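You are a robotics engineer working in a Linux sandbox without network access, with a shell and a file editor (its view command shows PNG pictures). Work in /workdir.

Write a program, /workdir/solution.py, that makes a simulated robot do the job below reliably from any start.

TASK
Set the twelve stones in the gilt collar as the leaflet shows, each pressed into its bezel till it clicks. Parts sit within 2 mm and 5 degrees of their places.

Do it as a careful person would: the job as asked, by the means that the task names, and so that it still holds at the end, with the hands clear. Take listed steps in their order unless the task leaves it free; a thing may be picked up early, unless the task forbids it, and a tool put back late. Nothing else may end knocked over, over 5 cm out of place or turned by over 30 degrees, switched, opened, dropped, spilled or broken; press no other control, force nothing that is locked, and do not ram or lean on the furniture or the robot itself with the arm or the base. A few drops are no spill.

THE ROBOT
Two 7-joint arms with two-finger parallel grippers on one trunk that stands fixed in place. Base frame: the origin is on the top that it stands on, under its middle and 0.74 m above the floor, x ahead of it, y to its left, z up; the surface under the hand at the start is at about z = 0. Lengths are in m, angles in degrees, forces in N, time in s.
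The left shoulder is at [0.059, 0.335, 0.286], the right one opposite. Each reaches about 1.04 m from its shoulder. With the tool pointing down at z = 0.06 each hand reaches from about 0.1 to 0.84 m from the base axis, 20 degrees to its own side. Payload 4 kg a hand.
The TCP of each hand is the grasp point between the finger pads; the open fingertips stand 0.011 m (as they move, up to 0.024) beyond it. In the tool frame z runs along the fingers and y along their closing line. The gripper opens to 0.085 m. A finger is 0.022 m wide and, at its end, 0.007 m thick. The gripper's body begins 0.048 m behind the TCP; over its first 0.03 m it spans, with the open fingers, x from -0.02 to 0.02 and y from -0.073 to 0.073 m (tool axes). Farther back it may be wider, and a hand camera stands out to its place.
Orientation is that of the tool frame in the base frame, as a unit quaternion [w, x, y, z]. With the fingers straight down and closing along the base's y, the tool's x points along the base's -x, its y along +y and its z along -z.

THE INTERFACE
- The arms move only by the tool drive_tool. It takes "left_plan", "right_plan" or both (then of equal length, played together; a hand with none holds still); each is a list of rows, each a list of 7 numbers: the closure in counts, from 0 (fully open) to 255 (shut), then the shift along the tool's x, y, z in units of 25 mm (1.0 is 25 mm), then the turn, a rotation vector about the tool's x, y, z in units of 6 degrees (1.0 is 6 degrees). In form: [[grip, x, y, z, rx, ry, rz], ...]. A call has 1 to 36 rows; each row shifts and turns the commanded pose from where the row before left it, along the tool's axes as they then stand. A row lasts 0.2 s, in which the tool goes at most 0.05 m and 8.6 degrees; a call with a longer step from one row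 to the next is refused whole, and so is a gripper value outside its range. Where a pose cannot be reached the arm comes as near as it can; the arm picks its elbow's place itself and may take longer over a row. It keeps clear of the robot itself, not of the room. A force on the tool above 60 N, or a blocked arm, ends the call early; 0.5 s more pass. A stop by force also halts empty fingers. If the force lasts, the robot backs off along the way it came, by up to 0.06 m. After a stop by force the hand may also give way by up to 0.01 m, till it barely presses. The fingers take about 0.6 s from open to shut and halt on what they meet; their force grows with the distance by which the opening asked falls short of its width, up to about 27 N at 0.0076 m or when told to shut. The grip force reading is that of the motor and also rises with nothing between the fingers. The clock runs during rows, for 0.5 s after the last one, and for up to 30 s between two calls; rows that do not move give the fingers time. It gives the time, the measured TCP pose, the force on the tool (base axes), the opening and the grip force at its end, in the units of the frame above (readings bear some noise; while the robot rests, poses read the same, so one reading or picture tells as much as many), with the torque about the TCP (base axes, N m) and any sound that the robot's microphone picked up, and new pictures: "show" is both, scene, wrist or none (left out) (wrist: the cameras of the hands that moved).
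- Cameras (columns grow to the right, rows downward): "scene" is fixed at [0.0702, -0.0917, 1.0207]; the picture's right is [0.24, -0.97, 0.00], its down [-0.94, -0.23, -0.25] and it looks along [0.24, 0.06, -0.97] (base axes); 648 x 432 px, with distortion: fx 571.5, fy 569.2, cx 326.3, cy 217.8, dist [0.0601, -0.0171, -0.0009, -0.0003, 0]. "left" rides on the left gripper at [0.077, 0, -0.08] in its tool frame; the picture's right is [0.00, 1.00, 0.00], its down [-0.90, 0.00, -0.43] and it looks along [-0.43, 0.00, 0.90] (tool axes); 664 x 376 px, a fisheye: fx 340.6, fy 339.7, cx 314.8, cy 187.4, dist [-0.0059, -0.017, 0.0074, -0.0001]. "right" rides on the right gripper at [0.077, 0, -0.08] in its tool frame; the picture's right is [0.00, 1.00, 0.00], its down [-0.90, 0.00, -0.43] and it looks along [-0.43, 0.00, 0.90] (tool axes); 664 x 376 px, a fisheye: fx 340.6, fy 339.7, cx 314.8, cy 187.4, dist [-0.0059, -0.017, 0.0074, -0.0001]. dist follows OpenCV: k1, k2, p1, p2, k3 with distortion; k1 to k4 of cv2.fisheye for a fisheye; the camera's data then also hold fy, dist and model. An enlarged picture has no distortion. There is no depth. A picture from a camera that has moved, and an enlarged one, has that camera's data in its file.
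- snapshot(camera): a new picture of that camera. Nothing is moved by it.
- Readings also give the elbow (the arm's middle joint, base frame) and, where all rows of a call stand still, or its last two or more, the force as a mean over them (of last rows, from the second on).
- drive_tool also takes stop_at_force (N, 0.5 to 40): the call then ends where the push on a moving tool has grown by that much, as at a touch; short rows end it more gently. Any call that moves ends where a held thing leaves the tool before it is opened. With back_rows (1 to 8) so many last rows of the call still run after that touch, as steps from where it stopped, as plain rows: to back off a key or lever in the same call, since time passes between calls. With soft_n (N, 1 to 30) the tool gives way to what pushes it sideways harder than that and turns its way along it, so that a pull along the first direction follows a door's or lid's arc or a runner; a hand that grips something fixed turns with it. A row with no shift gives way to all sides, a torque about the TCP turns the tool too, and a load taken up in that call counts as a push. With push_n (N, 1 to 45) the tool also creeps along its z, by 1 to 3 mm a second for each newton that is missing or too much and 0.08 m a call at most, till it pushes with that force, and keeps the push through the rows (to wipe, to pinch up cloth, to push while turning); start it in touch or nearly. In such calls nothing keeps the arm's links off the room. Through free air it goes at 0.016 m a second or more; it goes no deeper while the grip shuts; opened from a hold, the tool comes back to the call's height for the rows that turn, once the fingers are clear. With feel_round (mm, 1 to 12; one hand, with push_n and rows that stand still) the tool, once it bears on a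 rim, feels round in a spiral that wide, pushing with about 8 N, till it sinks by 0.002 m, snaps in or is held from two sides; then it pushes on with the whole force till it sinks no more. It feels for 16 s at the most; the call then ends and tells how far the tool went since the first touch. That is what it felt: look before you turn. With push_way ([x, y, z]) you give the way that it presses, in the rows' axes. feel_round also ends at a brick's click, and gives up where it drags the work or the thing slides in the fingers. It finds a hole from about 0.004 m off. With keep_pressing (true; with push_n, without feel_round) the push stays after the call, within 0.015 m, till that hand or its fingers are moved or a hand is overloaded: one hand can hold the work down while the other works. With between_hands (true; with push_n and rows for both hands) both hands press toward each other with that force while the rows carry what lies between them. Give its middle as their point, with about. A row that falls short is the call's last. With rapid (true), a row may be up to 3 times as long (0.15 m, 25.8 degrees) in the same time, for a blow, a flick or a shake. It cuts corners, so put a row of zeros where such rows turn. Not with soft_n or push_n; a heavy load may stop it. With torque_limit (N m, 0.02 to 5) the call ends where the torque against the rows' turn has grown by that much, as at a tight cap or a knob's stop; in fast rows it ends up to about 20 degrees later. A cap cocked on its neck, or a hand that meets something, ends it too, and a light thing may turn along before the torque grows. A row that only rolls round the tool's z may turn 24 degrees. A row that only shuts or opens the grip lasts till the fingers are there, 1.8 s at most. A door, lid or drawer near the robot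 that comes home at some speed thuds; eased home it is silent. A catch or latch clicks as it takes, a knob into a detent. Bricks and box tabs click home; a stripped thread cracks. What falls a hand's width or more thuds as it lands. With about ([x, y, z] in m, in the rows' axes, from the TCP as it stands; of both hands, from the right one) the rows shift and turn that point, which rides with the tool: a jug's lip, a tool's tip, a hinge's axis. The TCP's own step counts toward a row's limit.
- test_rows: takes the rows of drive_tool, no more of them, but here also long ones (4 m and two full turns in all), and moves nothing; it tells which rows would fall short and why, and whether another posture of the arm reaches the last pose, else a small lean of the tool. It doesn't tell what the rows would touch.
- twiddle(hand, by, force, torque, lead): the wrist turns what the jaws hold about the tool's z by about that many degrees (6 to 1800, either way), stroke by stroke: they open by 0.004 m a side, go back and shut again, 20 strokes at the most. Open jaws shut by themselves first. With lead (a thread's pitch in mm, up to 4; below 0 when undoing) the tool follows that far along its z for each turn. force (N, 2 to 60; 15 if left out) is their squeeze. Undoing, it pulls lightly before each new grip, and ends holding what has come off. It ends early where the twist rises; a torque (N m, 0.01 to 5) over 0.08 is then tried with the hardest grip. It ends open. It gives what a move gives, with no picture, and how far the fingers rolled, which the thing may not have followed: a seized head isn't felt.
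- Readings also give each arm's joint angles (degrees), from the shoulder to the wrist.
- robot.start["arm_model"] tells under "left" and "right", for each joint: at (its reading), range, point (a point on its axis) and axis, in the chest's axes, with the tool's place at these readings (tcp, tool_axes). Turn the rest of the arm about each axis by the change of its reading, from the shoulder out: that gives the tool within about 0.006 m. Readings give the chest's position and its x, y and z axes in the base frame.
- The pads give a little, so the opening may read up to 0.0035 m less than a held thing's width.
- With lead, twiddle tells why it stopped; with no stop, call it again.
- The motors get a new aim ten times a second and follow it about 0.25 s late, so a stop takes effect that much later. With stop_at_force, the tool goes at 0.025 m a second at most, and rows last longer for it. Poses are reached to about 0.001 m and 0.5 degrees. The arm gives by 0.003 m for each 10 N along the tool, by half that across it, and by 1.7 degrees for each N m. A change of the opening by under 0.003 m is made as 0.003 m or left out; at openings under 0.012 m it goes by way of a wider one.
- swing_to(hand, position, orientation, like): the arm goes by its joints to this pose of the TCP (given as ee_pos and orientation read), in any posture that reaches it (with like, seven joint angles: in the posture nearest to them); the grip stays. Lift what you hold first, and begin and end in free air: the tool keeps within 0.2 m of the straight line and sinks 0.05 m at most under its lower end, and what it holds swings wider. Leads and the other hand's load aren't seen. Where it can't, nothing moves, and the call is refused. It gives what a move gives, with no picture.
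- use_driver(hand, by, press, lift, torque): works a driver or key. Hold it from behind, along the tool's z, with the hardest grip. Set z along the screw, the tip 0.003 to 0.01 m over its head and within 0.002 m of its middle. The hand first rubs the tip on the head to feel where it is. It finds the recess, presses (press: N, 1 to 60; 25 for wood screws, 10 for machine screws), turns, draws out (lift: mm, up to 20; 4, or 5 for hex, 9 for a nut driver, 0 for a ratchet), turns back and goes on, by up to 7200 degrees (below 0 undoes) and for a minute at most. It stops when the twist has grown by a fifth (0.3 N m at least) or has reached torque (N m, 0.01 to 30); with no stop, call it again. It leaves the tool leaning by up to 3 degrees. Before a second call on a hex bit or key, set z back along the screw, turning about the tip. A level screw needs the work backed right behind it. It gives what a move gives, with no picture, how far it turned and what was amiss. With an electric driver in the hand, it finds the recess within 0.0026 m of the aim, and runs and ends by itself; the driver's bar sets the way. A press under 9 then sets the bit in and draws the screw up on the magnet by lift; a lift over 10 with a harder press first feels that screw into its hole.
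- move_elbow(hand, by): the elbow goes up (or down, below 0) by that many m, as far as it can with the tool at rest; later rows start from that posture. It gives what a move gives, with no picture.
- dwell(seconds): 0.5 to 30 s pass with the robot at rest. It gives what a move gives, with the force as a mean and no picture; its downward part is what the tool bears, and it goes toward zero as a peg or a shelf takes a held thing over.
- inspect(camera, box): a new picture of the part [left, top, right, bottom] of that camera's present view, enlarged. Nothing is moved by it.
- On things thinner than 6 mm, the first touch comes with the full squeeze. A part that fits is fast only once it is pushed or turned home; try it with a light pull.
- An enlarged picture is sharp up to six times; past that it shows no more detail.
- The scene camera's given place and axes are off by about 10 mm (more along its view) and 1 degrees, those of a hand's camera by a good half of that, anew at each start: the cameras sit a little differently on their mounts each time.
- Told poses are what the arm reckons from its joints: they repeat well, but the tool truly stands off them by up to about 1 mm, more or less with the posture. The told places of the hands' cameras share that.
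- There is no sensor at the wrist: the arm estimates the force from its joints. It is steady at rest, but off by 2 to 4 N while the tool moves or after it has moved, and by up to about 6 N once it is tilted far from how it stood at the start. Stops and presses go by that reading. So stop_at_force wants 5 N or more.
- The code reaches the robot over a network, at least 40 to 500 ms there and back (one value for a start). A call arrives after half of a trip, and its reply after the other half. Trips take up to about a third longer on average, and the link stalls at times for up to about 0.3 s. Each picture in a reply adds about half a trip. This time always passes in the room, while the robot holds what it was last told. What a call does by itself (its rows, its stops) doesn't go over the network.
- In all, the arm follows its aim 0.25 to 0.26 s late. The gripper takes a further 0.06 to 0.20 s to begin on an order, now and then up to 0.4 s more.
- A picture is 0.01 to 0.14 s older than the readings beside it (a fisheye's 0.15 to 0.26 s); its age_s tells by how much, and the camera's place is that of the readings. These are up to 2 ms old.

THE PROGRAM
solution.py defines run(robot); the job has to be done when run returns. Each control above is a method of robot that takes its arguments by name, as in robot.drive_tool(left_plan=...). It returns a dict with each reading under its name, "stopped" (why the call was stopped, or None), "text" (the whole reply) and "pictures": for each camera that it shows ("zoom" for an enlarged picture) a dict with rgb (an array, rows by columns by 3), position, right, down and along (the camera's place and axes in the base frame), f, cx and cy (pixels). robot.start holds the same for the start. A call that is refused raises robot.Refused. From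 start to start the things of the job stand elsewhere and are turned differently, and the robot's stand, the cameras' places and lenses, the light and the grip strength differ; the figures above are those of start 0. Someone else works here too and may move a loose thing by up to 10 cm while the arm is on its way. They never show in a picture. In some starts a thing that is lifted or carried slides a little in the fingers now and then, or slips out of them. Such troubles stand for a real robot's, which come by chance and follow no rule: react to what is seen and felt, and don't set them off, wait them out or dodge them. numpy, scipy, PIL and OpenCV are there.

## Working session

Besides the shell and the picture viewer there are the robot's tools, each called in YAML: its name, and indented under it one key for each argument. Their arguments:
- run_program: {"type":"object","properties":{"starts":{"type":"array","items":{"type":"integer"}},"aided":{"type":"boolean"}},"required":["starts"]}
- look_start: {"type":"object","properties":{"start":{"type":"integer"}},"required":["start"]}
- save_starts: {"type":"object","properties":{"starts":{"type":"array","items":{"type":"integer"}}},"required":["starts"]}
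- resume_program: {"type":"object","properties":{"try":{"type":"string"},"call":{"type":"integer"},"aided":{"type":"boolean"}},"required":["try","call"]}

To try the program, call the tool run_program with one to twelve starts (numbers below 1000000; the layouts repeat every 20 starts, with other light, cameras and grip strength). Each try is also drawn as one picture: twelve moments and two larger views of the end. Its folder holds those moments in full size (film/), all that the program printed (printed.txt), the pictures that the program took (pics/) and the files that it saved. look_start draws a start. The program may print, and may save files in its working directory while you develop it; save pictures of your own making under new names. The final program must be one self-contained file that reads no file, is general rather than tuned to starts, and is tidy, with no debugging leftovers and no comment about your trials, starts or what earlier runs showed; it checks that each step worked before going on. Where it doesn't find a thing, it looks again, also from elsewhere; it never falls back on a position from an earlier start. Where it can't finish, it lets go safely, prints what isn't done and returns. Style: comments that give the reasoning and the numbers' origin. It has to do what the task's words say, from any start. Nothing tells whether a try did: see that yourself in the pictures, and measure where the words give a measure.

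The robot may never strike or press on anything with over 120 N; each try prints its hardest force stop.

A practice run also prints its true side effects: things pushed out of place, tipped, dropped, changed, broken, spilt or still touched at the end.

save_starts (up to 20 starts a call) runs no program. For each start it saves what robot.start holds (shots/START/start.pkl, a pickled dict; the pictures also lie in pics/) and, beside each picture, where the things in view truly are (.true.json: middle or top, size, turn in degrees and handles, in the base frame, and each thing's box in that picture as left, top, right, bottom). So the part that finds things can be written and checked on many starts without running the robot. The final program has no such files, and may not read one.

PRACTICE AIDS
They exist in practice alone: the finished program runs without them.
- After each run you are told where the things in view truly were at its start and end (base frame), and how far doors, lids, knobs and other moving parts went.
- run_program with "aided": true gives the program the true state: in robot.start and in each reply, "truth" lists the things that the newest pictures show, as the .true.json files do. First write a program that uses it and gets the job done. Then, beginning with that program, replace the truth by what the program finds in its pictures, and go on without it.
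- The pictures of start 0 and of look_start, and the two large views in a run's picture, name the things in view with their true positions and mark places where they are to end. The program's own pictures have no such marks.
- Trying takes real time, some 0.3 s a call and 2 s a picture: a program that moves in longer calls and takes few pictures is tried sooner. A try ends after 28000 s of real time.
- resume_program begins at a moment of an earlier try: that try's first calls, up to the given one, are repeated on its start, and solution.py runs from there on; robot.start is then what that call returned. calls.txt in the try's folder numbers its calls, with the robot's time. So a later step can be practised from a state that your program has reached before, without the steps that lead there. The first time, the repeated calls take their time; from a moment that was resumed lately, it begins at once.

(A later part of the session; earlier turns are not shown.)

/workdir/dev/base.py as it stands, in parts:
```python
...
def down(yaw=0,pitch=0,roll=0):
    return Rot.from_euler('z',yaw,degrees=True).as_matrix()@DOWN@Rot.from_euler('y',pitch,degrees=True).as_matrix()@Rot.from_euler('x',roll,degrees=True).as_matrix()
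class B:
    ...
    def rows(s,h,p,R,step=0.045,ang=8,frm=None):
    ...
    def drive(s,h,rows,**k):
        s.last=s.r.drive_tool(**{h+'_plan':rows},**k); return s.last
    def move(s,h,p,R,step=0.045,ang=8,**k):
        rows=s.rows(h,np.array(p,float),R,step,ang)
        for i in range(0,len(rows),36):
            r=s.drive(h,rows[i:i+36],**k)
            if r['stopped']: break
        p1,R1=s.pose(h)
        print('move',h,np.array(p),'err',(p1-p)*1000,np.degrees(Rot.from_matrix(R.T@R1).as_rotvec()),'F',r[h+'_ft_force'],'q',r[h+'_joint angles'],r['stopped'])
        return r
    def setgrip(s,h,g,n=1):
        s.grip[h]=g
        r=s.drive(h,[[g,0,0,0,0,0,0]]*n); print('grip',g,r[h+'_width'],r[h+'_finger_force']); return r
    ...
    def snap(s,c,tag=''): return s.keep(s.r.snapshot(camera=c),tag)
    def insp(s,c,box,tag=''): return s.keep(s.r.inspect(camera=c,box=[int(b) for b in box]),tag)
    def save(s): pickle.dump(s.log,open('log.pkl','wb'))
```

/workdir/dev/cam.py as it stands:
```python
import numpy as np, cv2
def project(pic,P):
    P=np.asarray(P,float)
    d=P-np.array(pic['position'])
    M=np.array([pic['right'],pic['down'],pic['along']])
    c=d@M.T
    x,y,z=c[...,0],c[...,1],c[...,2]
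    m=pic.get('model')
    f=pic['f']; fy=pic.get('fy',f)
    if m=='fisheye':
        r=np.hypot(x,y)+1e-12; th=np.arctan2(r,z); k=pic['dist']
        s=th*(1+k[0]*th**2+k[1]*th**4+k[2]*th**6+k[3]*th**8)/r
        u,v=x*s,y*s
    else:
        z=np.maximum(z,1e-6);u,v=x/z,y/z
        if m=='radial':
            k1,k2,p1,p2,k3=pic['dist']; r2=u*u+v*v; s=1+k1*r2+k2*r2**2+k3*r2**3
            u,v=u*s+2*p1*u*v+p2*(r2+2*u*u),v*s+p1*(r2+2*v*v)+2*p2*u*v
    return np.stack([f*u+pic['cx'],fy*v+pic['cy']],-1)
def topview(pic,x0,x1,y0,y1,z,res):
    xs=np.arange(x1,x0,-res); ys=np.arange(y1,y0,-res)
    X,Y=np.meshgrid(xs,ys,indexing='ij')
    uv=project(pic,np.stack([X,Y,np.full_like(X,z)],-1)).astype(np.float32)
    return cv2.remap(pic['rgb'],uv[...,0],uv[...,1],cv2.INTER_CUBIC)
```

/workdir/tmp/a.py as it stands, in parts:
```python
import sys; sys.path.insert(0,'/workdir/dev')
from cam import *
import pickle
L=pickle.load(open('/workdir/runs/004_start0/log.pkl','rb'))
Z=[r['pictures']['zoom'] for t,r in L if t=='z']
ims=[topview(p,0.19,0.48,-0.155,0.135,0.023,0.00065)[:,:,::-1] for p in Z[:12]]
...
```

View /workdir/tmp/a.png

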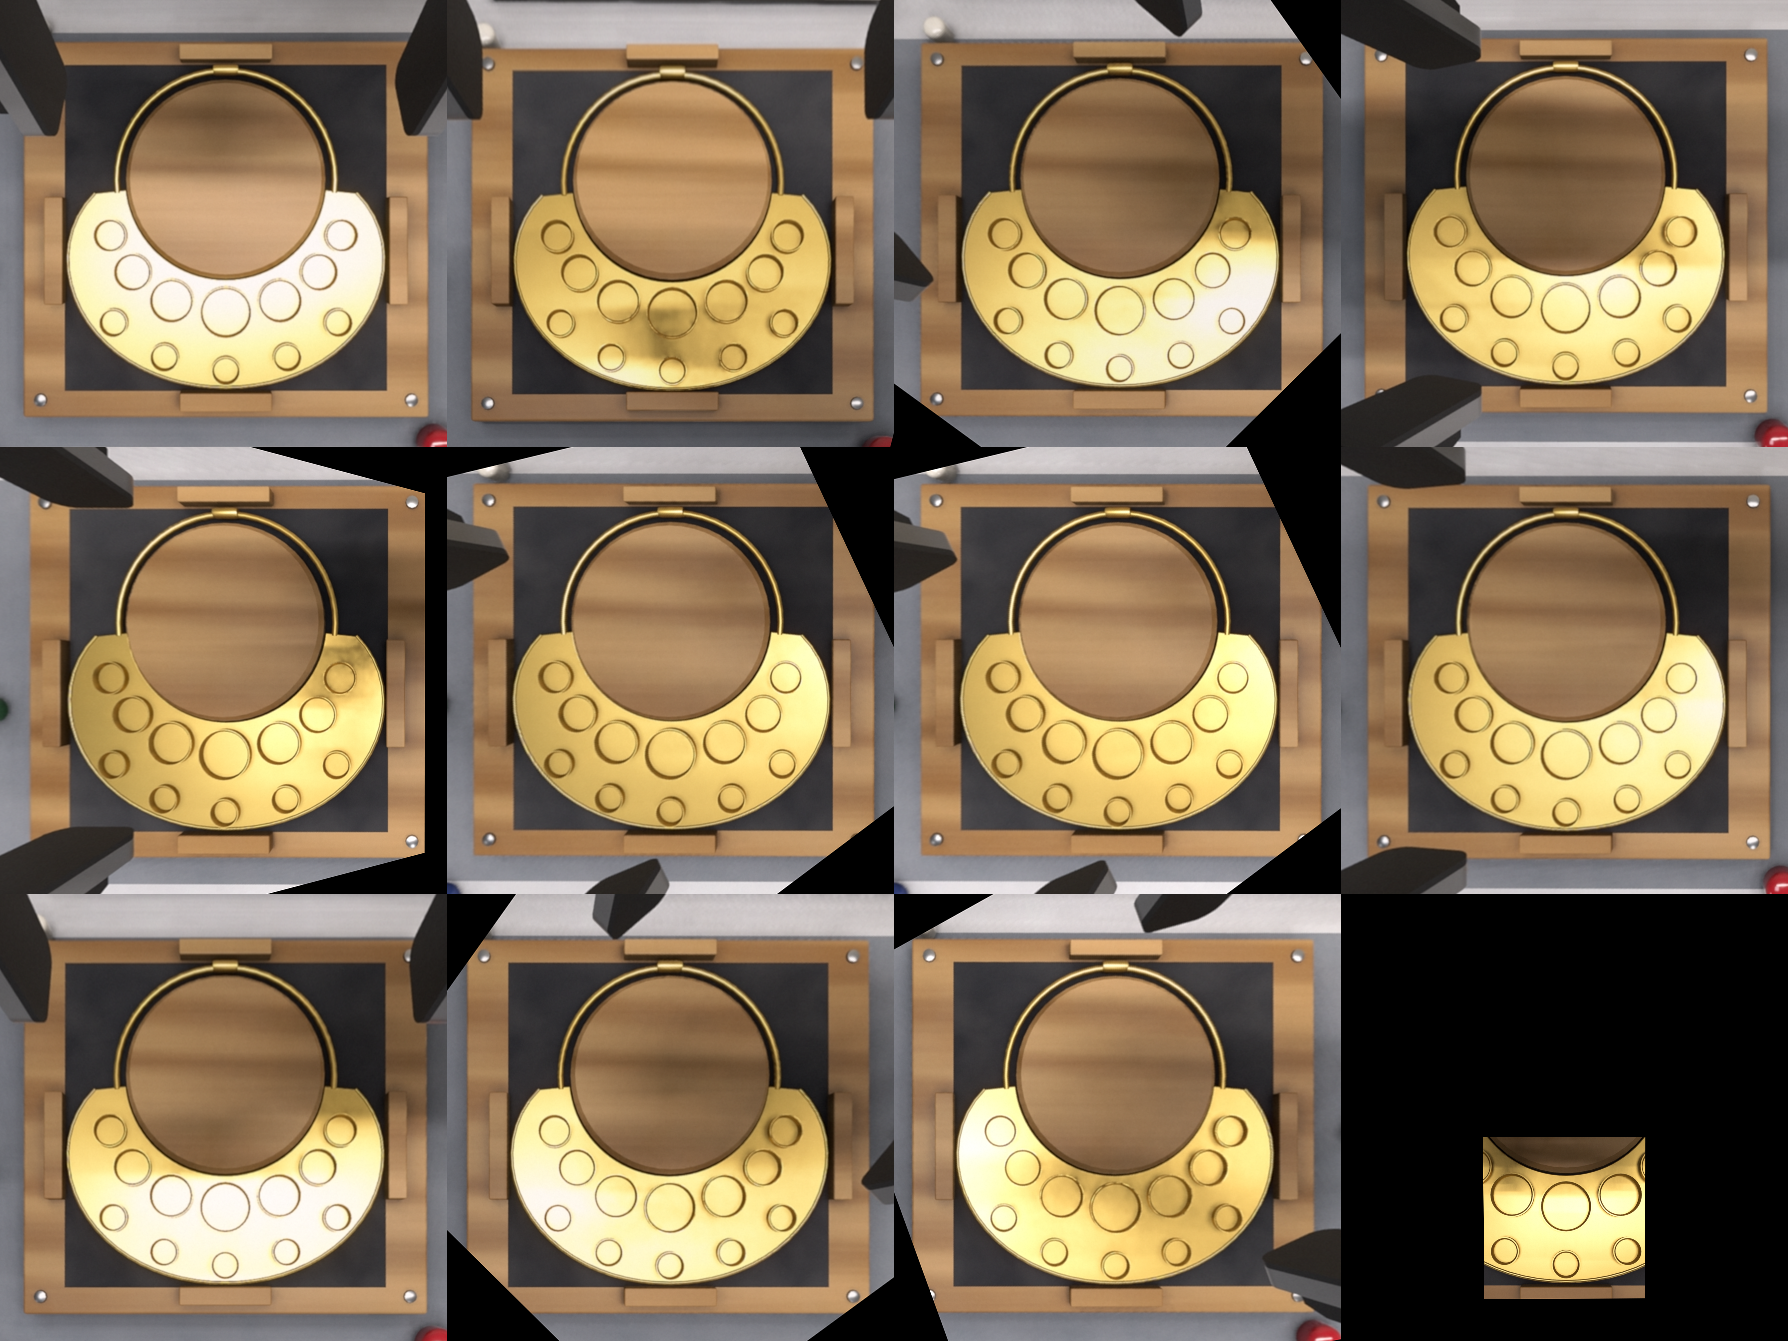

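View /workdir/tmp/b.png

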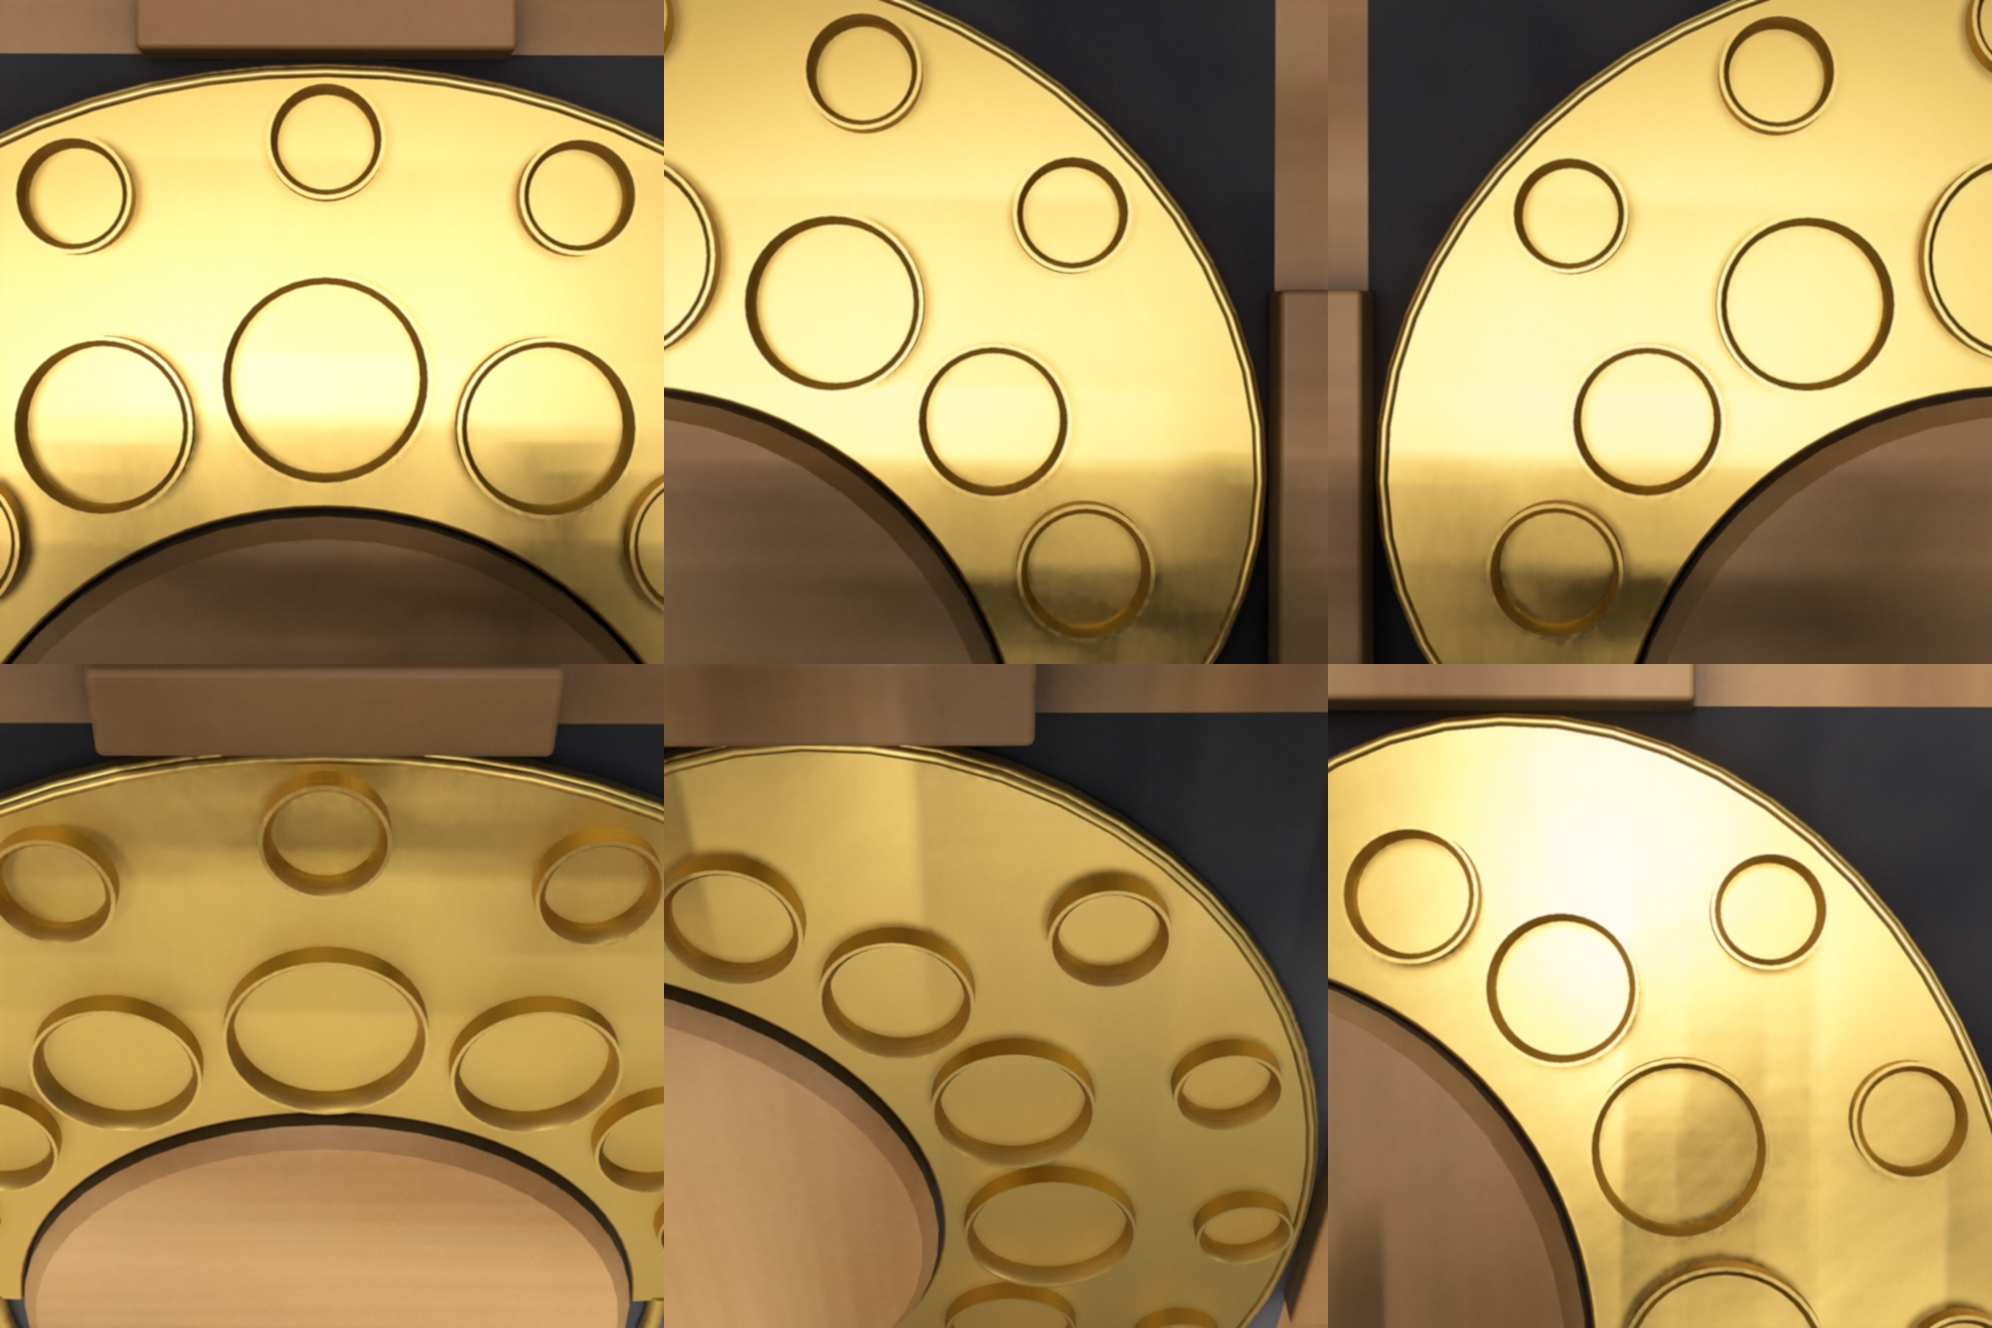

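```bash
cd /workdir; cat > tmp/ba.py <<'E'
import sys; sys.path.insert(0,'/workdir/dev')
from cam import *
import pickle
from scipy.spatial.transform import Rotation as Rot
from scipy.optimize import least_squares
from scipy.ndimage import map_coordinates, gaussian_filter
np.set_printoptions(precision=3, suppress=True, linewidth=160)
L=pickle.load(open('/workdir/runs/004_start0/log.pkl','rb'))
Z=[r['pictures']['zoom'] for t,r in L if t=='z']
def corr(pic,*ds):
    M=np.array([pic['right'],pic['down'],pic['along']]).T; p=np.array(pic['position'])
    for d in ds:
        p=p+M@d[:3]*1e-3; M=M@Rot.from_rotvec(d[3:]*1e-3*3).as_matrix()
    q=dict(pic); q['position']=p; q['right'],q['down'],q['along']=M.T; return q
G=dict(tu=-55,ru=-48,rv=35.4,bu=-29.8,bv=60.5,gu=-5.8,gv=75,w0u=-93,w1u=-84.4,w1v=39.6,w2u=-62.3,w2v=72.5,
  tr=15.5,rr=13,br=11,gr=9.5,wr=8,wall=1.0,foot=-0.5,z1=23,z0=19,zf=15,f0=-106,f1=105,fv=104.5,cx=333,cy=-10,ca=0,jv=0,ja=0)
K=list(G)
def model(g,cam,kinds):
    ca=np.radians(g['ca']); Rz=np.array([[np.cos(ca),-np.sin(ca),0],[np.sin(ca),np.cos(ca),0],[0,0,1]]); o=np.array([g['cx'],g['cy'],0])
    B=[(g['tu'],0,g['tr']),(g['w0u'],0,g['wr'])]+[(g[k+'u'],s*g[k+'v'],g[k[0]+'r']) for k in ('r','b','g','w1','w2') for s in (1,-1)]
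    c=(cam*1000-o)@Rz
    a=np.linspace(0,2*np.pi,36,endpoint=False); n=np.stack([np.cos(a),np.sin(a),0*a],1); t=np.stack([-np.sin(a),np.cos(a),0*a],1)
    P=[];N=[];T=[];V=[];KI=[]
    for u,v,r in B:
        C=np.array([u,v,0]); d=(C+[0,0,g['z1']]-c); sl=(n@d)/-d[2]   # >0 far side
        for kind,rad,z,pol,vis in ((1,r,g['z1'],1,sl>0.08),(2,r+g['wall'],g['z1'],-1,sl<-0.25),(3,r+g['foot'],g['z0'],-1,sl>0.08)):
            P.append(C+n*rad+[0,0,z]);N.append(n*pol);T.append(t);V.append(vis&(kind in kinds));KI.append(np.full(36,kind))
    ja=np.radians(g['ja']); J=np.array([[np.cos(ja),-np.sin(ja),0],[np.sin(ja),np.cos(ja),0],[0,0,1]])
    def line(a,b,nn,m=12):
        a=np.array(a+(g['zf'],));b=np.array(b+(g['zf'],));s=np.linspace(0,1,m)[:,None]
        P.append((a+(b-a)*s)@J.T+[0,g['jv'],0]);N.append(np.tile(nn+(0,),(m,1)));T.append(np.tile((b-a)/np.linalg.norm(b-a),(m,1)));V.append(np.full(m,0 in kinds));KI.append(np.zeros(m))
    for s in (1,-1):
        line((g['f0'],s*40),(g['f0'],s*100),(-1,0));line((g['f1'],s*40),(g['f1'],s*100),(1,0))
        line((30,s*g['fv']),(100,s*g['fv']),(0,s));line((-100,s*g['fv']),(-62,s*g['fv']),(0,s))
    P,N,T,V,KI=map(np.concatenate,(P,N,T,V,KI))
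    return (P@Rz.T+o)/1000,N@Rz.T,T@Rz.T,V,KI
gray=[gaussian_filter(np.log(p['rgb'].astype(float)[...,:2].mean(2)+20),0.8) for p in Z]
def unpack(x): return dict(zip(K,x[:len(K)])),x[len(K):len(K)+6],x[len(K)+6:].reshape(-1,6)
x=np.r_[[G[k] for k in K],np.zeros(6+6*len(Z))].astype(float)
x0=x.copy()
def measure(x,rng,kinds):
    g,h,D=unpack(x); out=[]
    for p,d,im in zip(Z,D,gray):
        q=corr(p,h,d); P,N,T,V,KI=model(g,q['position'],kinds)
        uv=project(q,P); tt=project(q,P+T*1e-4)-uv; nn=project(q,P+N*1e-4)-uv
        n=np.stack([-tt[:,1],tt[:,0]],1); n/=np.linalg.norm(n,axis=1)[:,None]; n*=np.sign((n*nn).sum(1))[:,None]
        ppm=np.median(np.linalg.norm(tt,axis=1))*10
        s=np.arange(-rng*ppm-1,rng*ppm+1.01,0.25)
        S=uv[:,None]+n[:,None]*s[None,:,None]
        pr=map_coordinates(im,[S[...,1],S[...,0]],order=1,cval=np.nan); gr=np.gradient(pr,0.25,axis=1)
        V&=np.isfinite(gr).all(1); gr=np.nan_to_num(gr); k=gr.argmax(1); V&=(k>1)&(k<len(s)-2)&(gr.max(1)>0.02)
        i=np.where(V)[0]; out.append((i,uv[i]+n[i]*s[k[i],None],n[i],ppm,KI[i]))
    return out
def res(x,M,free,prior=True):
    g,h,D=unpack(x); r=[]
    for p,d,(i,uv,n,ppm,ki) in zip(Z,D,M):
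        q=corr(p,h,d); P=model(g,q['position'],())[0][i]
        e=((project(q,P)-uv)*n).sum(1)/0.5
        r.append(np.sign(e)*np.sqrt(np.log1p(e*e))*.5 if free>0 else e)
    if not prior: return r
    w=np.full(len(K),0.1 if free>1 else 30.); 
    for k in ('cx','cy','ca'): w[K.index(k)]=0.3
    w[K.index('tu')]=30; w[K.index('zf')]=3
    return np.concatenate(r+[(x[:len(K)]-x0[:len(K)])*w,h/10,(D/[.5,.5,.5,.5,.5,.5]).ravel()])
for rng,kinds,free in [(6,(0,),0),(3,(0,),1),(2,(0,1,2),2),(1.2,(0,1,2,3),2),(.7,(0,1,2,3),2),(.5,(0,1,2,3),2)]:
    M=measure(x,rng,kinds)
    x=least_squares(res,x,args=(M,free),max_nfev=8,loss='soft_l1' if free==0 else 'linear',f_scale=3).x
    g,h,D=unpack(x); print({k:round(float(v),2) for k,v in g.items()},h)
    r=np.concatenate(res(x,M,0,False))*.5; ki=np.concatenate([m[4] for m in M]); print([(k,(ki==k).sum(),np.median(abs(r[ki==k])).round(2)) for k in kinds],flush=True)
print(D)
ims=[]
for j in (0,4,11,14,15,16):
    q=corr(Z[j],h,D[j]); P,N,T,V,KI=model(g,q['position'],(0,1,2,3)); im=Z[j]['rgb'][:,:,::-1].copy()
    for (u,v),k in zip(project(q,P[V]),KI[V]): cv2.circle(im,(int(u*16),int(v*16)),16,[(0,0,255),(255,0,0),(0,160,0),(255,0,255)][int(k)],-1,cv2.LINE_AA,4)
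    ims.append(im)
cv2.imwrite('/workdir/tmp/b.png',np.vstack([np.hstack(ims[i:i+3]) for i in (0,3)]))
pickle.dump((g,h,D),open('/workdir/tmp/ba.pkl','wb'))
E
time python3 tmp/ba.py
```

```text
{'tu': -55.0, 'ru': -48.0, 'rv': 35.4, 'bu': -29.8, 'bv': 60.5, 'gu': -5.8, 'gv': 75.0, 'w0u': -93.0, 'w1u': -84.4, 'w1v': 39.6, 'w2u': -62.3, 'w2v': 72.5, 'tr': 15.5, 'rr': 13.0, 'br': 11.0, 'gr': 9.5, 'wr': 8.0, 'wall': 1.0, 'foot': -0.5, 'z1': 23.0, 'z0': 19.0, 'zf': 17.0, 'f0': -107.44, 'f1': 106.89, 'fv': 105.44, 'cx': 333.49, 'cy': -9.65, 'ca': 0.04, 'jv': 0.34, 'ja': 0.04} [ 1.024  0.548  2.163 -0.545  0.882  0.1  ]
[(0, np.int64(1051), np.float64(0.47))]
{'tu': -55.0, 'ru': -48.0, 'rv': 35.4, 'bu': -29.8, 'bv': 60.5, 'gu': -5.8, 'gv': 75.0, 'w0u': -93.0, 'w1u': -84.4, 'w1v': 39.6, 'w2u': -62.3, 'w2v': 72.5, 'tr': 15.5, 'rr': 13.0, 'br': 11.0, 'gr': 9.5, 'wr': 8.0, 'wall': 1.0, 'foot': -0.5, 'z1': 23.0, 'z0': 19.0, 'zf': 15.35, 'f0': -106.05, 'f1': 105.05, 'fv': 104.4, 'cx': 333.57, 'cy': -9.21, 'ca': 0.16, 'jv': 0.0, 'ja': 0.0} [ 1.366 -0.31   7.238 -1.303  0.557 -0.8  ]
[(0, np.int64(1085), np.float64(0.18))]
{'tu': -55.0, 'ru': -47.52, 'rv': 35.2, 'bu': -28.99, 'bv': 60.38, 'gu': -5.16, 'gv': 75.02, 'w0u': -92.76, 'w1u': -84.13, 'w1v': 39.8, 'w2u': -61.77, 'w2v': 72.81, 'tr': 16.08, 'rr': 13.57, 'br': 11.57, 'gr': 10.05, 'wr': 8.54, 'wall': -0.55, 'foot': -0.5, 'z1': 21.81, 'z0': 19.0, 'zf': 15.31, 'f0': -107.47, 'f1': 107.44, 'fv': 106.09, 'cx': 333.13, 'cy': -9.34, 'ca': -0.02, 'jv': 0.02, 'ja': 0.01} [ 1.388 -0.072  2.511 -0.984  0.411  0.161]
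[(0, np.int64(1080), np.float64(0.13)), (1, np.int64(2300), np.float64(0.17)), (2, np.int64(1131), np.float64(1.63))]
{'tu': -55.0, 'ru': -47.5, 'rv': 35.27, 'bu': -28.89, 'bv': 60.6, 'gu': -4.96, 'gv': 75.25, 'w0u': -92.87, 'w1u': -84.2, 'w1v': 39.89, 'w2u': -61.75, 'w2v': 73.01, 'tr': 16.18, 'rr': 13.7, 'br': 11.7, 'gr': 10.21, 'wr': 8.71, 'wall': -0.75, 'foot': -0.92, 'z1': 21.91, 'z0': 18.58, 'zf': 15.48, 'f0': -107.65, 'f1': 107.98, 'fv': 106.45, 'cx': 333.14, 'cy': -9.37, 'ca': -0.01, 'jv': 0.01, 'ja': 0.02} [ 1.364 -0.243  1.386 -1.265  0.357  0.047]
[(0, np.int64(1084), np.float64(0.14)), (1, np.int64(2323), np.float64(0.19)), (2, np.int64(1114), np.float64(1.89)), (3, np.int64(2316), np.float64(0.17))]
{'tu': -55.0, 'ru': -47.5, 'rv': 35.28, 'bu': -28.88, 'bv': 60.63, 'gu': -4.94, 'gv': 75.31, 'w0u': -92.91, 'w1u': -84.22, 'w1v': 39.91, 'w2u': -61.76, 'w2v': 73.06, 'tr': 16.2, 'rr': 13.71, 'br': 11.71, 'gr': 10.21, 'wr': 8.72, 'wall': -0.82, 'foot': -0.93, 'z1': 21.88, 'z0': 18.59, 'zf': 15.45, 'f0': -107.68, 'f1': 108.08, 'fv': 106.51, 'cx': 333.13, 'cy': -9.37, 'ca': -0.01, 'jv': 0.02, 'ja': 0.02} [ 1.312 -0.21   1.23  -1.203  0.433  0.048]
[(0, np.int64(1085), np.float64(0.13)), (1, np.int64(2335), np.float64(0.18)), (2, np.int64(706), np.float64(0.45)), (3, np.int64(2360), np.float64(0.15))]
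{'tu': -55.0, 'ru': -47.51, 'rv': 35.28, 'bu': -28.87, 'bv': 60.65, 'gu': -4.93, 'gv': 75.32, 'w0u': -92.92, 'w1u': -84.23, 'w1v': 39.91, 'w2u': -61.76, 'w2v': 73.07, 'tr': 16.2, 'rr': 13.7, 'br': 11.69, 'gr': 10.19, 'wr': 8.71, 'wall': -0.84, 'foot': -0.93, 'z1': 21.89, 'z0': 18.61, 'zf': 15.45, 'f0': -107.69, 'f1': 108.07, 'fv': 106.51, 'cx': 333.13, 'cy': -9.38, 'ca': -0.01, 'jv': 0.01, 'ja': 0.02} [ 1.29  -0.215  1.227 -1.198  0.462  0.046]
[(0, np.int64(1085), np.float64(0.14)), (1, np.int64(2316), np.float64(0.21)), (2, np.int64(773), np.float64(0.39)), (3, np.int64(2360), np.float64(0.18))]
[[ 0.276  0.098  0.288  0.021  0.085  0.159]
 [ 0.075 -0.416 -0.245  0.124 -0.011  0.03 ]
 [-0.115 -0.091  0.084  0.016 -0.089 -0.052]
 [-0.113  0.363  0.063 -0.176 -0.148 -0.131]
 [ 0.178 -0.282  0.081  0.104  0.026  0.104]
 [ 0.116 -0.054  0.016  0.061  0.129 -0.213]
 [-0.018  0.032 -0.098  0.026  0.068 -0.155]
 [ 0.062  0.047  0.022 -0.032  0.05  -0.05 ]
 [-0.045  0.043 -0.028 -0.083  0.073  0.151]
 [-0.014 -0.152  0.044  0.049 -0.033 -0.017]
 [ 0.126 -0.109 -0.135  0.057 -0.042  0.132]
 [ 0.066  0.275  0.267 -0.325  0.049 -0.032]
 [-0.055  0.245  0.102 -0.135 -0.142 -0.163]
 [-0.055  0.149  0.042  0.007  0.141  0.187]
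 [-0.264 -0.192 -0.306  0.262 -0.121 -0.167]
 [-0.029 -0.403 -0.608  0.393  0.093 -0.067]
 [ 0.012  0.295 -0.034 -0.326 -0.143  0.165]
 [-0.2    0.153  0.447 -0.046  0.017  0.119]]
real	1m34.395s
user	1m37.799s
sys	0m0.517s
```

View /workdir/tmp/b.png

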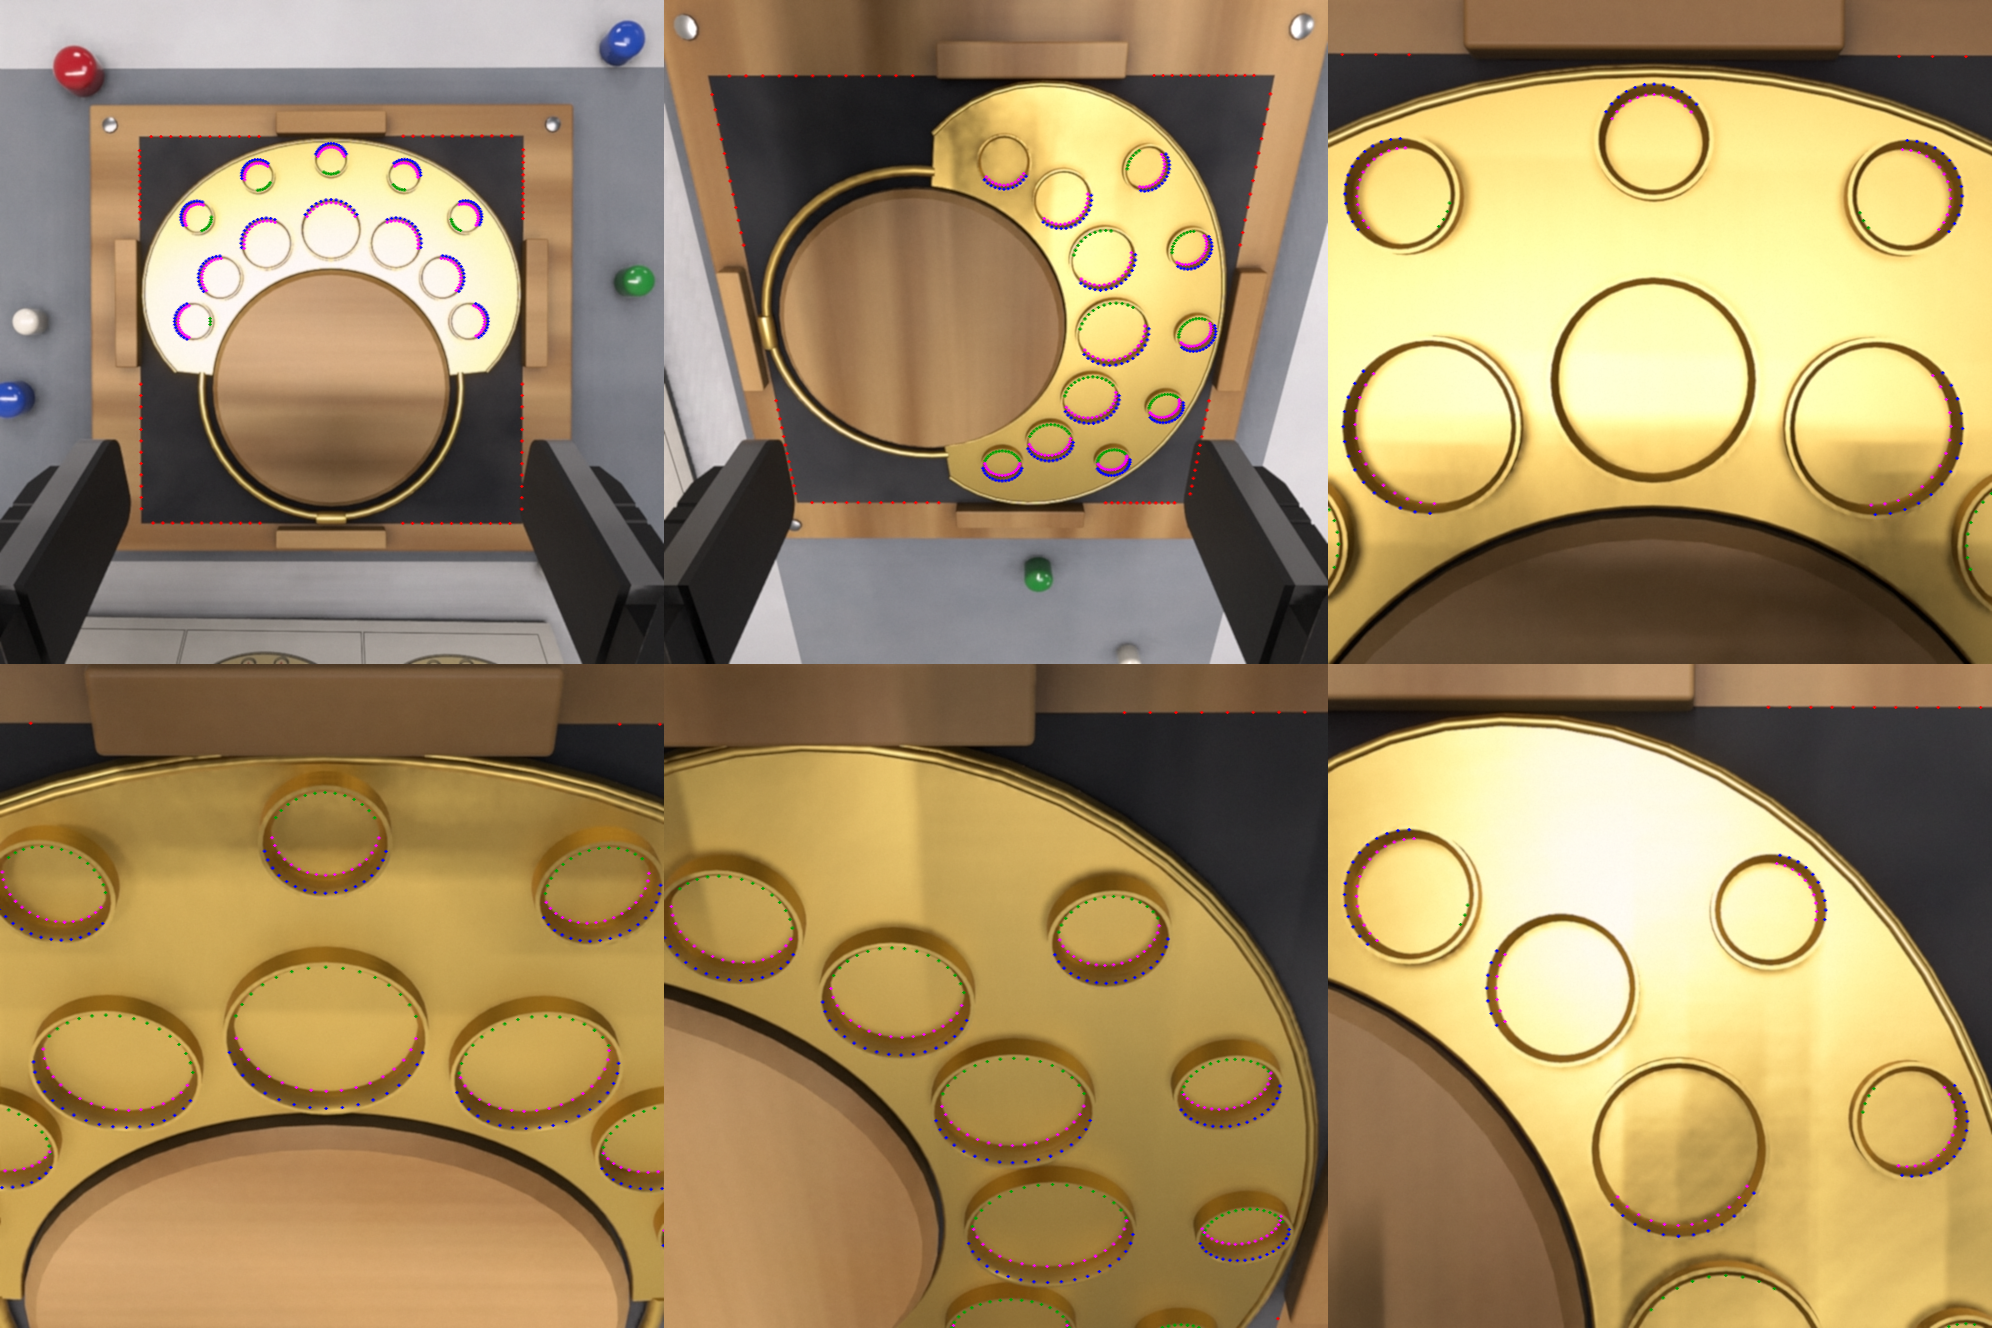

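```bash
cd /workdir; cat > dev/e3.py <<'E'
BZ={'t':(-55,0),'r':(-47.51,-35.28),'b':(-28.87,-60.65),'w':(-61.76,-73.07),'w2':(-84.23,-39.91)}
def short(r,h): return (r['time_s'],r[h+'_ee_pos'],r[h+'_ft_force'],r[h+'_width'],r[h+'_finger_force'],r['stopped'],[(k,v) for k,v in r.items() if 'sound' in k or 'hear' in k])
def run(robot):
    b=B(robot)
    b.move('left',[0.35,0.4,0.3],down())
    h='right'
    for name,xy,d,yaw,off in [('b',(0.373,-0.195),0.021,-45,0),('w',(0.328,-0.184),0.015,45,0.001),('r',(0.476,-0.336),0.025,-60,0.002)]:
        b.grip[h]=int((0.0852-d-0.016)/0.0852*255)
        b.move(h,[*xy,0.09],down(0))
        b.move(h,[*xy,0.05],down(0),step=0.02)
        b.insp(h,[260,160,370,270],'pre')
        b.move(h,[*xy,0.029],down(0),step=0.01)
        b.move(h,[*xy,0.029],down(0),step=0.01)
        b.insp(h,[260,180,370,290],'pre2')
        r=b.setgrip(h,255); print(short(r,h))
        b.insp(h,[260,180,370,290],'held')
        b.move(h,[*xy,0.075],down(0),step=0.02)
        T=np.array([0.33313+BZ[name][0]/1000+off,-0.00938+BZ[name][1]/1000])
        b.move(h,[*T,0.075],down(yaw))
        for i in range(3): b.move(h,[*T,0.056],down(yaw),step=0.01)
        b.insp(h,[235,140,395,300],'over')
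        r=b.move(h,[*T,0.044],down(yaw),step=0.001,stop_at_force=6); print(short(r,h))
        b.insp(h,[235,140,395,300],'touch')
        for n in (8,15,25,35,45):
            r=b.drive(h,[[255,0,0,0,0,0,0]]*10,push_n=n); print(n,short(r,h))
            if 'click' in r['text']: print(r['text']); break
        b.insp(h,[235,140,395,300],'pressed')
        b.setgrip(h,int((0.0852-d-0.008)/0.0852*255))
        r=b.move(h,[*T,0.08],down(yaw),step=0.01)
        r=b.snap(h); print([t for t in r['truth'] if 'stone' in t['name'] and t['centre'][2]>0.012 or 'collar' in t['name']])
    for p,R in [([0.17,-0.22,0.03],down(0)),([0.07,-0.068,0.03],down(0)),([0.07,-0.068,0.03],down(90)),([0.07,-0.068,0.03],down(-90))]:
        print(robot.test_rows(right_plan=b.rows(h,np.array(p),R,0.1,30)))
    b.save()
E
cat dev/base.py dev/e3.py > solution.py
```

```text
(no output)
```

run_program:
  starts: [0]
  aided: true

```text
start 0: the program ran to its end; ended at 127 s after 80 calls; force stops 0; side effects: none; picture: runs/005_start0/film.png
truly, at the start (base frame, m): teal stone middle [0.297, -0.332, 0.009], turned -15.0 degrees; red stone middle [0.476, -0.336, 0.009], turned -23.0 degrees; blue stone middle [0.169, 0.156, 0.008], turned 24.0 degrees; green stone middle [0.323, 0.287, 0.008], turned 3.0 degrees; red stone middle [0.185, -0.155, 0.009], turned 129.0 degrees; blue stone middle [0.373, -0.195, 0.008], turned 179.0 degrees; green stone middle [0.305, 0.164, 0.008], turned -36.0 degrees; white stone middle [0.24, 0.247, 0.007], turned 58.0 degrees; white stone middle [0.498, 0.165, 0.007], turned -138.0 degrees; white stone middle [0.328, -0.184, 0.007], turned -151.0 degrees; white stone middle [0.177, -0.291, 0.007], turned 1.0 degrees; white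 stone middle [0.471, 0.119, 0.007], turned -5.0 degrees; leaflet middle [0.598, -0.094, 0.133], turned -91.0 degrees; scrap tray middle [0.34, -0.49, 0.012], turned -90.0 degrees; green bead stock jar middle [0.63, 0.37, 0.054], turned -94.0 degrees; gilt collar middle [0.333, -0.01, 0.019], turned -90.0 degrees
truly, at the end (base frame, m): teal stone middle [0.297, -0.332, 0.009], turned -15.0 degrees; red stone middle [0.287, -0.046, 0.028], turned -83.0 degrees; blue stone middle [0.169, 0.156, 0.008], turned 24.0 degrees; green stone middle [0.323, 0.287, 0.008], turned 3.0 degrees; red stone middle [0.185, -0.155, 0.009], turned 129.0 degrees; blue stone middle [0.305, -0.071, 0.027], turned 134.0 degrees; green stone middle [0.305, 0.164, 0.008], turned -36.0 degrees; white stone middle [0.24, 0.247, 0.007], turned 58.0 degrees; white stone middle [0.498, 0.165, 0.007], turned -138.0 degrees; white stone middle [0.273, -0.084, 0.026], turned -106.0 degrees; white stone middle [0.177, -0.291, 0.007], turned 1.0 degrees; white stone middle [0.471, 0.119, 0.007], turned -5.0 degrees; gilt collar middle [0.334, -0.01, 0.019], turned -89.0 degrees; leaflet middle [0.598, -0.094, 0.133], turned -91.0 degrees; green bead stock jar middle [0.63, 0.37, 0.054], turned -94.0 degrees
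-0.094, 0.133], 'size': [0.42, 0.193, 0.265], 'yaw': -91.0, 'tilt': 0, 'foot_top_z': [0.0, 0.265]}, {'name': 'green bead stock jar', 'centre': [0.63, 0.37, 0.054], 'size': [0.07, 0.07, 0.108], 'yaw': -94.0, 'tilt': 0, 'foot_top_z': [0.0, 0.108]}], 'pictures': {}}
{'stopped': None, 'text': 'every row is in reach', 'every row is in reach': '', 'truth': [{'name': 'teal stone', 'centre': [0.297, -0.332, 0.009], 'size': [0.03, 0.03, 0.018], 'yaw': -15.0, 'tilt': 0, 'foot_top_z': [0.0, 0.018]}, {'name': 'red stone', 'centre': [0.287, -0.046, 0.028], 'size': [0.025, 0.025, 0.017], 'yaw': -83.0, 'tilt': 0, 'foot_top_z': [0.019, 0.036]}, {'name': 'blue stone', 'centre': [0.169, 0.156, 0.008], 'size': [0.021, 0.021, 0.016], 'yaw': 24.0, 'tilt': 0, 'foot_top_z': [0.0, 0.016]}, {'name': 'green stone', 'centre': [0.323, 0.287, 0.008], 'size': [0.018, 0.018, 0.015], 'yaw': 3.0, 'tilt': 0, 'foot_top_z': [0.0, 0.015]}, {'name': 'red stone', 'centre': [0.185, -0.155, 0.009], 'size': [0.025, 0.025, 0.017], 'yaw': 129.0, 'tilt': 0, 'foot_top_z': [0.0, 0.017]}, {'name': 'blue stone', 'centre': [0.305, -0.071, 0.027], 'size': [0.021, 0.021, 0.016], 'yaw': 134.0, 'tilt': 0, 'foot_top_z': [0.019, 0.035]}, {'name': 'green stone', 'centre': [0.305, 0.164, 0.008], 'size': [0.018, 0.018, 0.015], 'yaw': -36.0, 'tilt': 0, 'foot_top_z': [0.0, 0.015]}, {'name': 'white stone', 'centre': [0.24, 0.247, 0.007], 'size': [0.015, 0.015, 0.014], 'yaw': 58.0, 'tilt': 0, 'foot_top_z': [0.0, 0.014]}, {'name': 'white stone', 'centre': [0.498, 0.165, 0.007], 'size': [0.015, 0.015, 0.014], 'yaw': -138.0, 'tilt': 0, 'foot_top_z': [0.0, 0.014]}, {'name': 'white stone', 'centre': [0.273, -0.084, 0.026], 'size': [0.015, 0.015, 0.014], 'yaw': -106.0, 'tilt': 0, 'foot_top_z': [0.019, 0.034]}, {'name': 'white stone', 'centre':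 [0.177, -0.291, 0.007], 'size': [0.015, 0.015, 0.014], 'yaw': 1.0, 'tilt': 0, 'foot_top_z': [0.0, 0.014]}, {'name': 'white stone', 'centre': [0.471, 0.119, 0.007], 'size': [0.015, 0.015, 0.014], 'yaw': -5.0, 'tilt': 0, 'foot_top_z': [0.0, 0.014]}, {'name': 'gilt collar', 'centre': [0.334, -0.01, 0.019], 'size': [0.21, 0.213, 0.008], 'yaw': -89.0, 'tilt': 0, 'foot_top_z': [0.015, 0.023]}, {'name': 'leaflet', 'centre': [0.598, -0.094, 0.133], 'size': [0.42, 0.193, 0.265], 'yaw': -91.0, 'tilt': 0, 'foot_top_z': [0.0, 0.265]}, {'name': 'green bead stock jar', 'centre': [0.63, 0.37, 0.054], 'size': [0.07, 0.07, 0.108], 'yaw': -94.0, 'tilt': 0, 'foot_top_z': [0.0, 0.108]}], 'pictures': {}}
```

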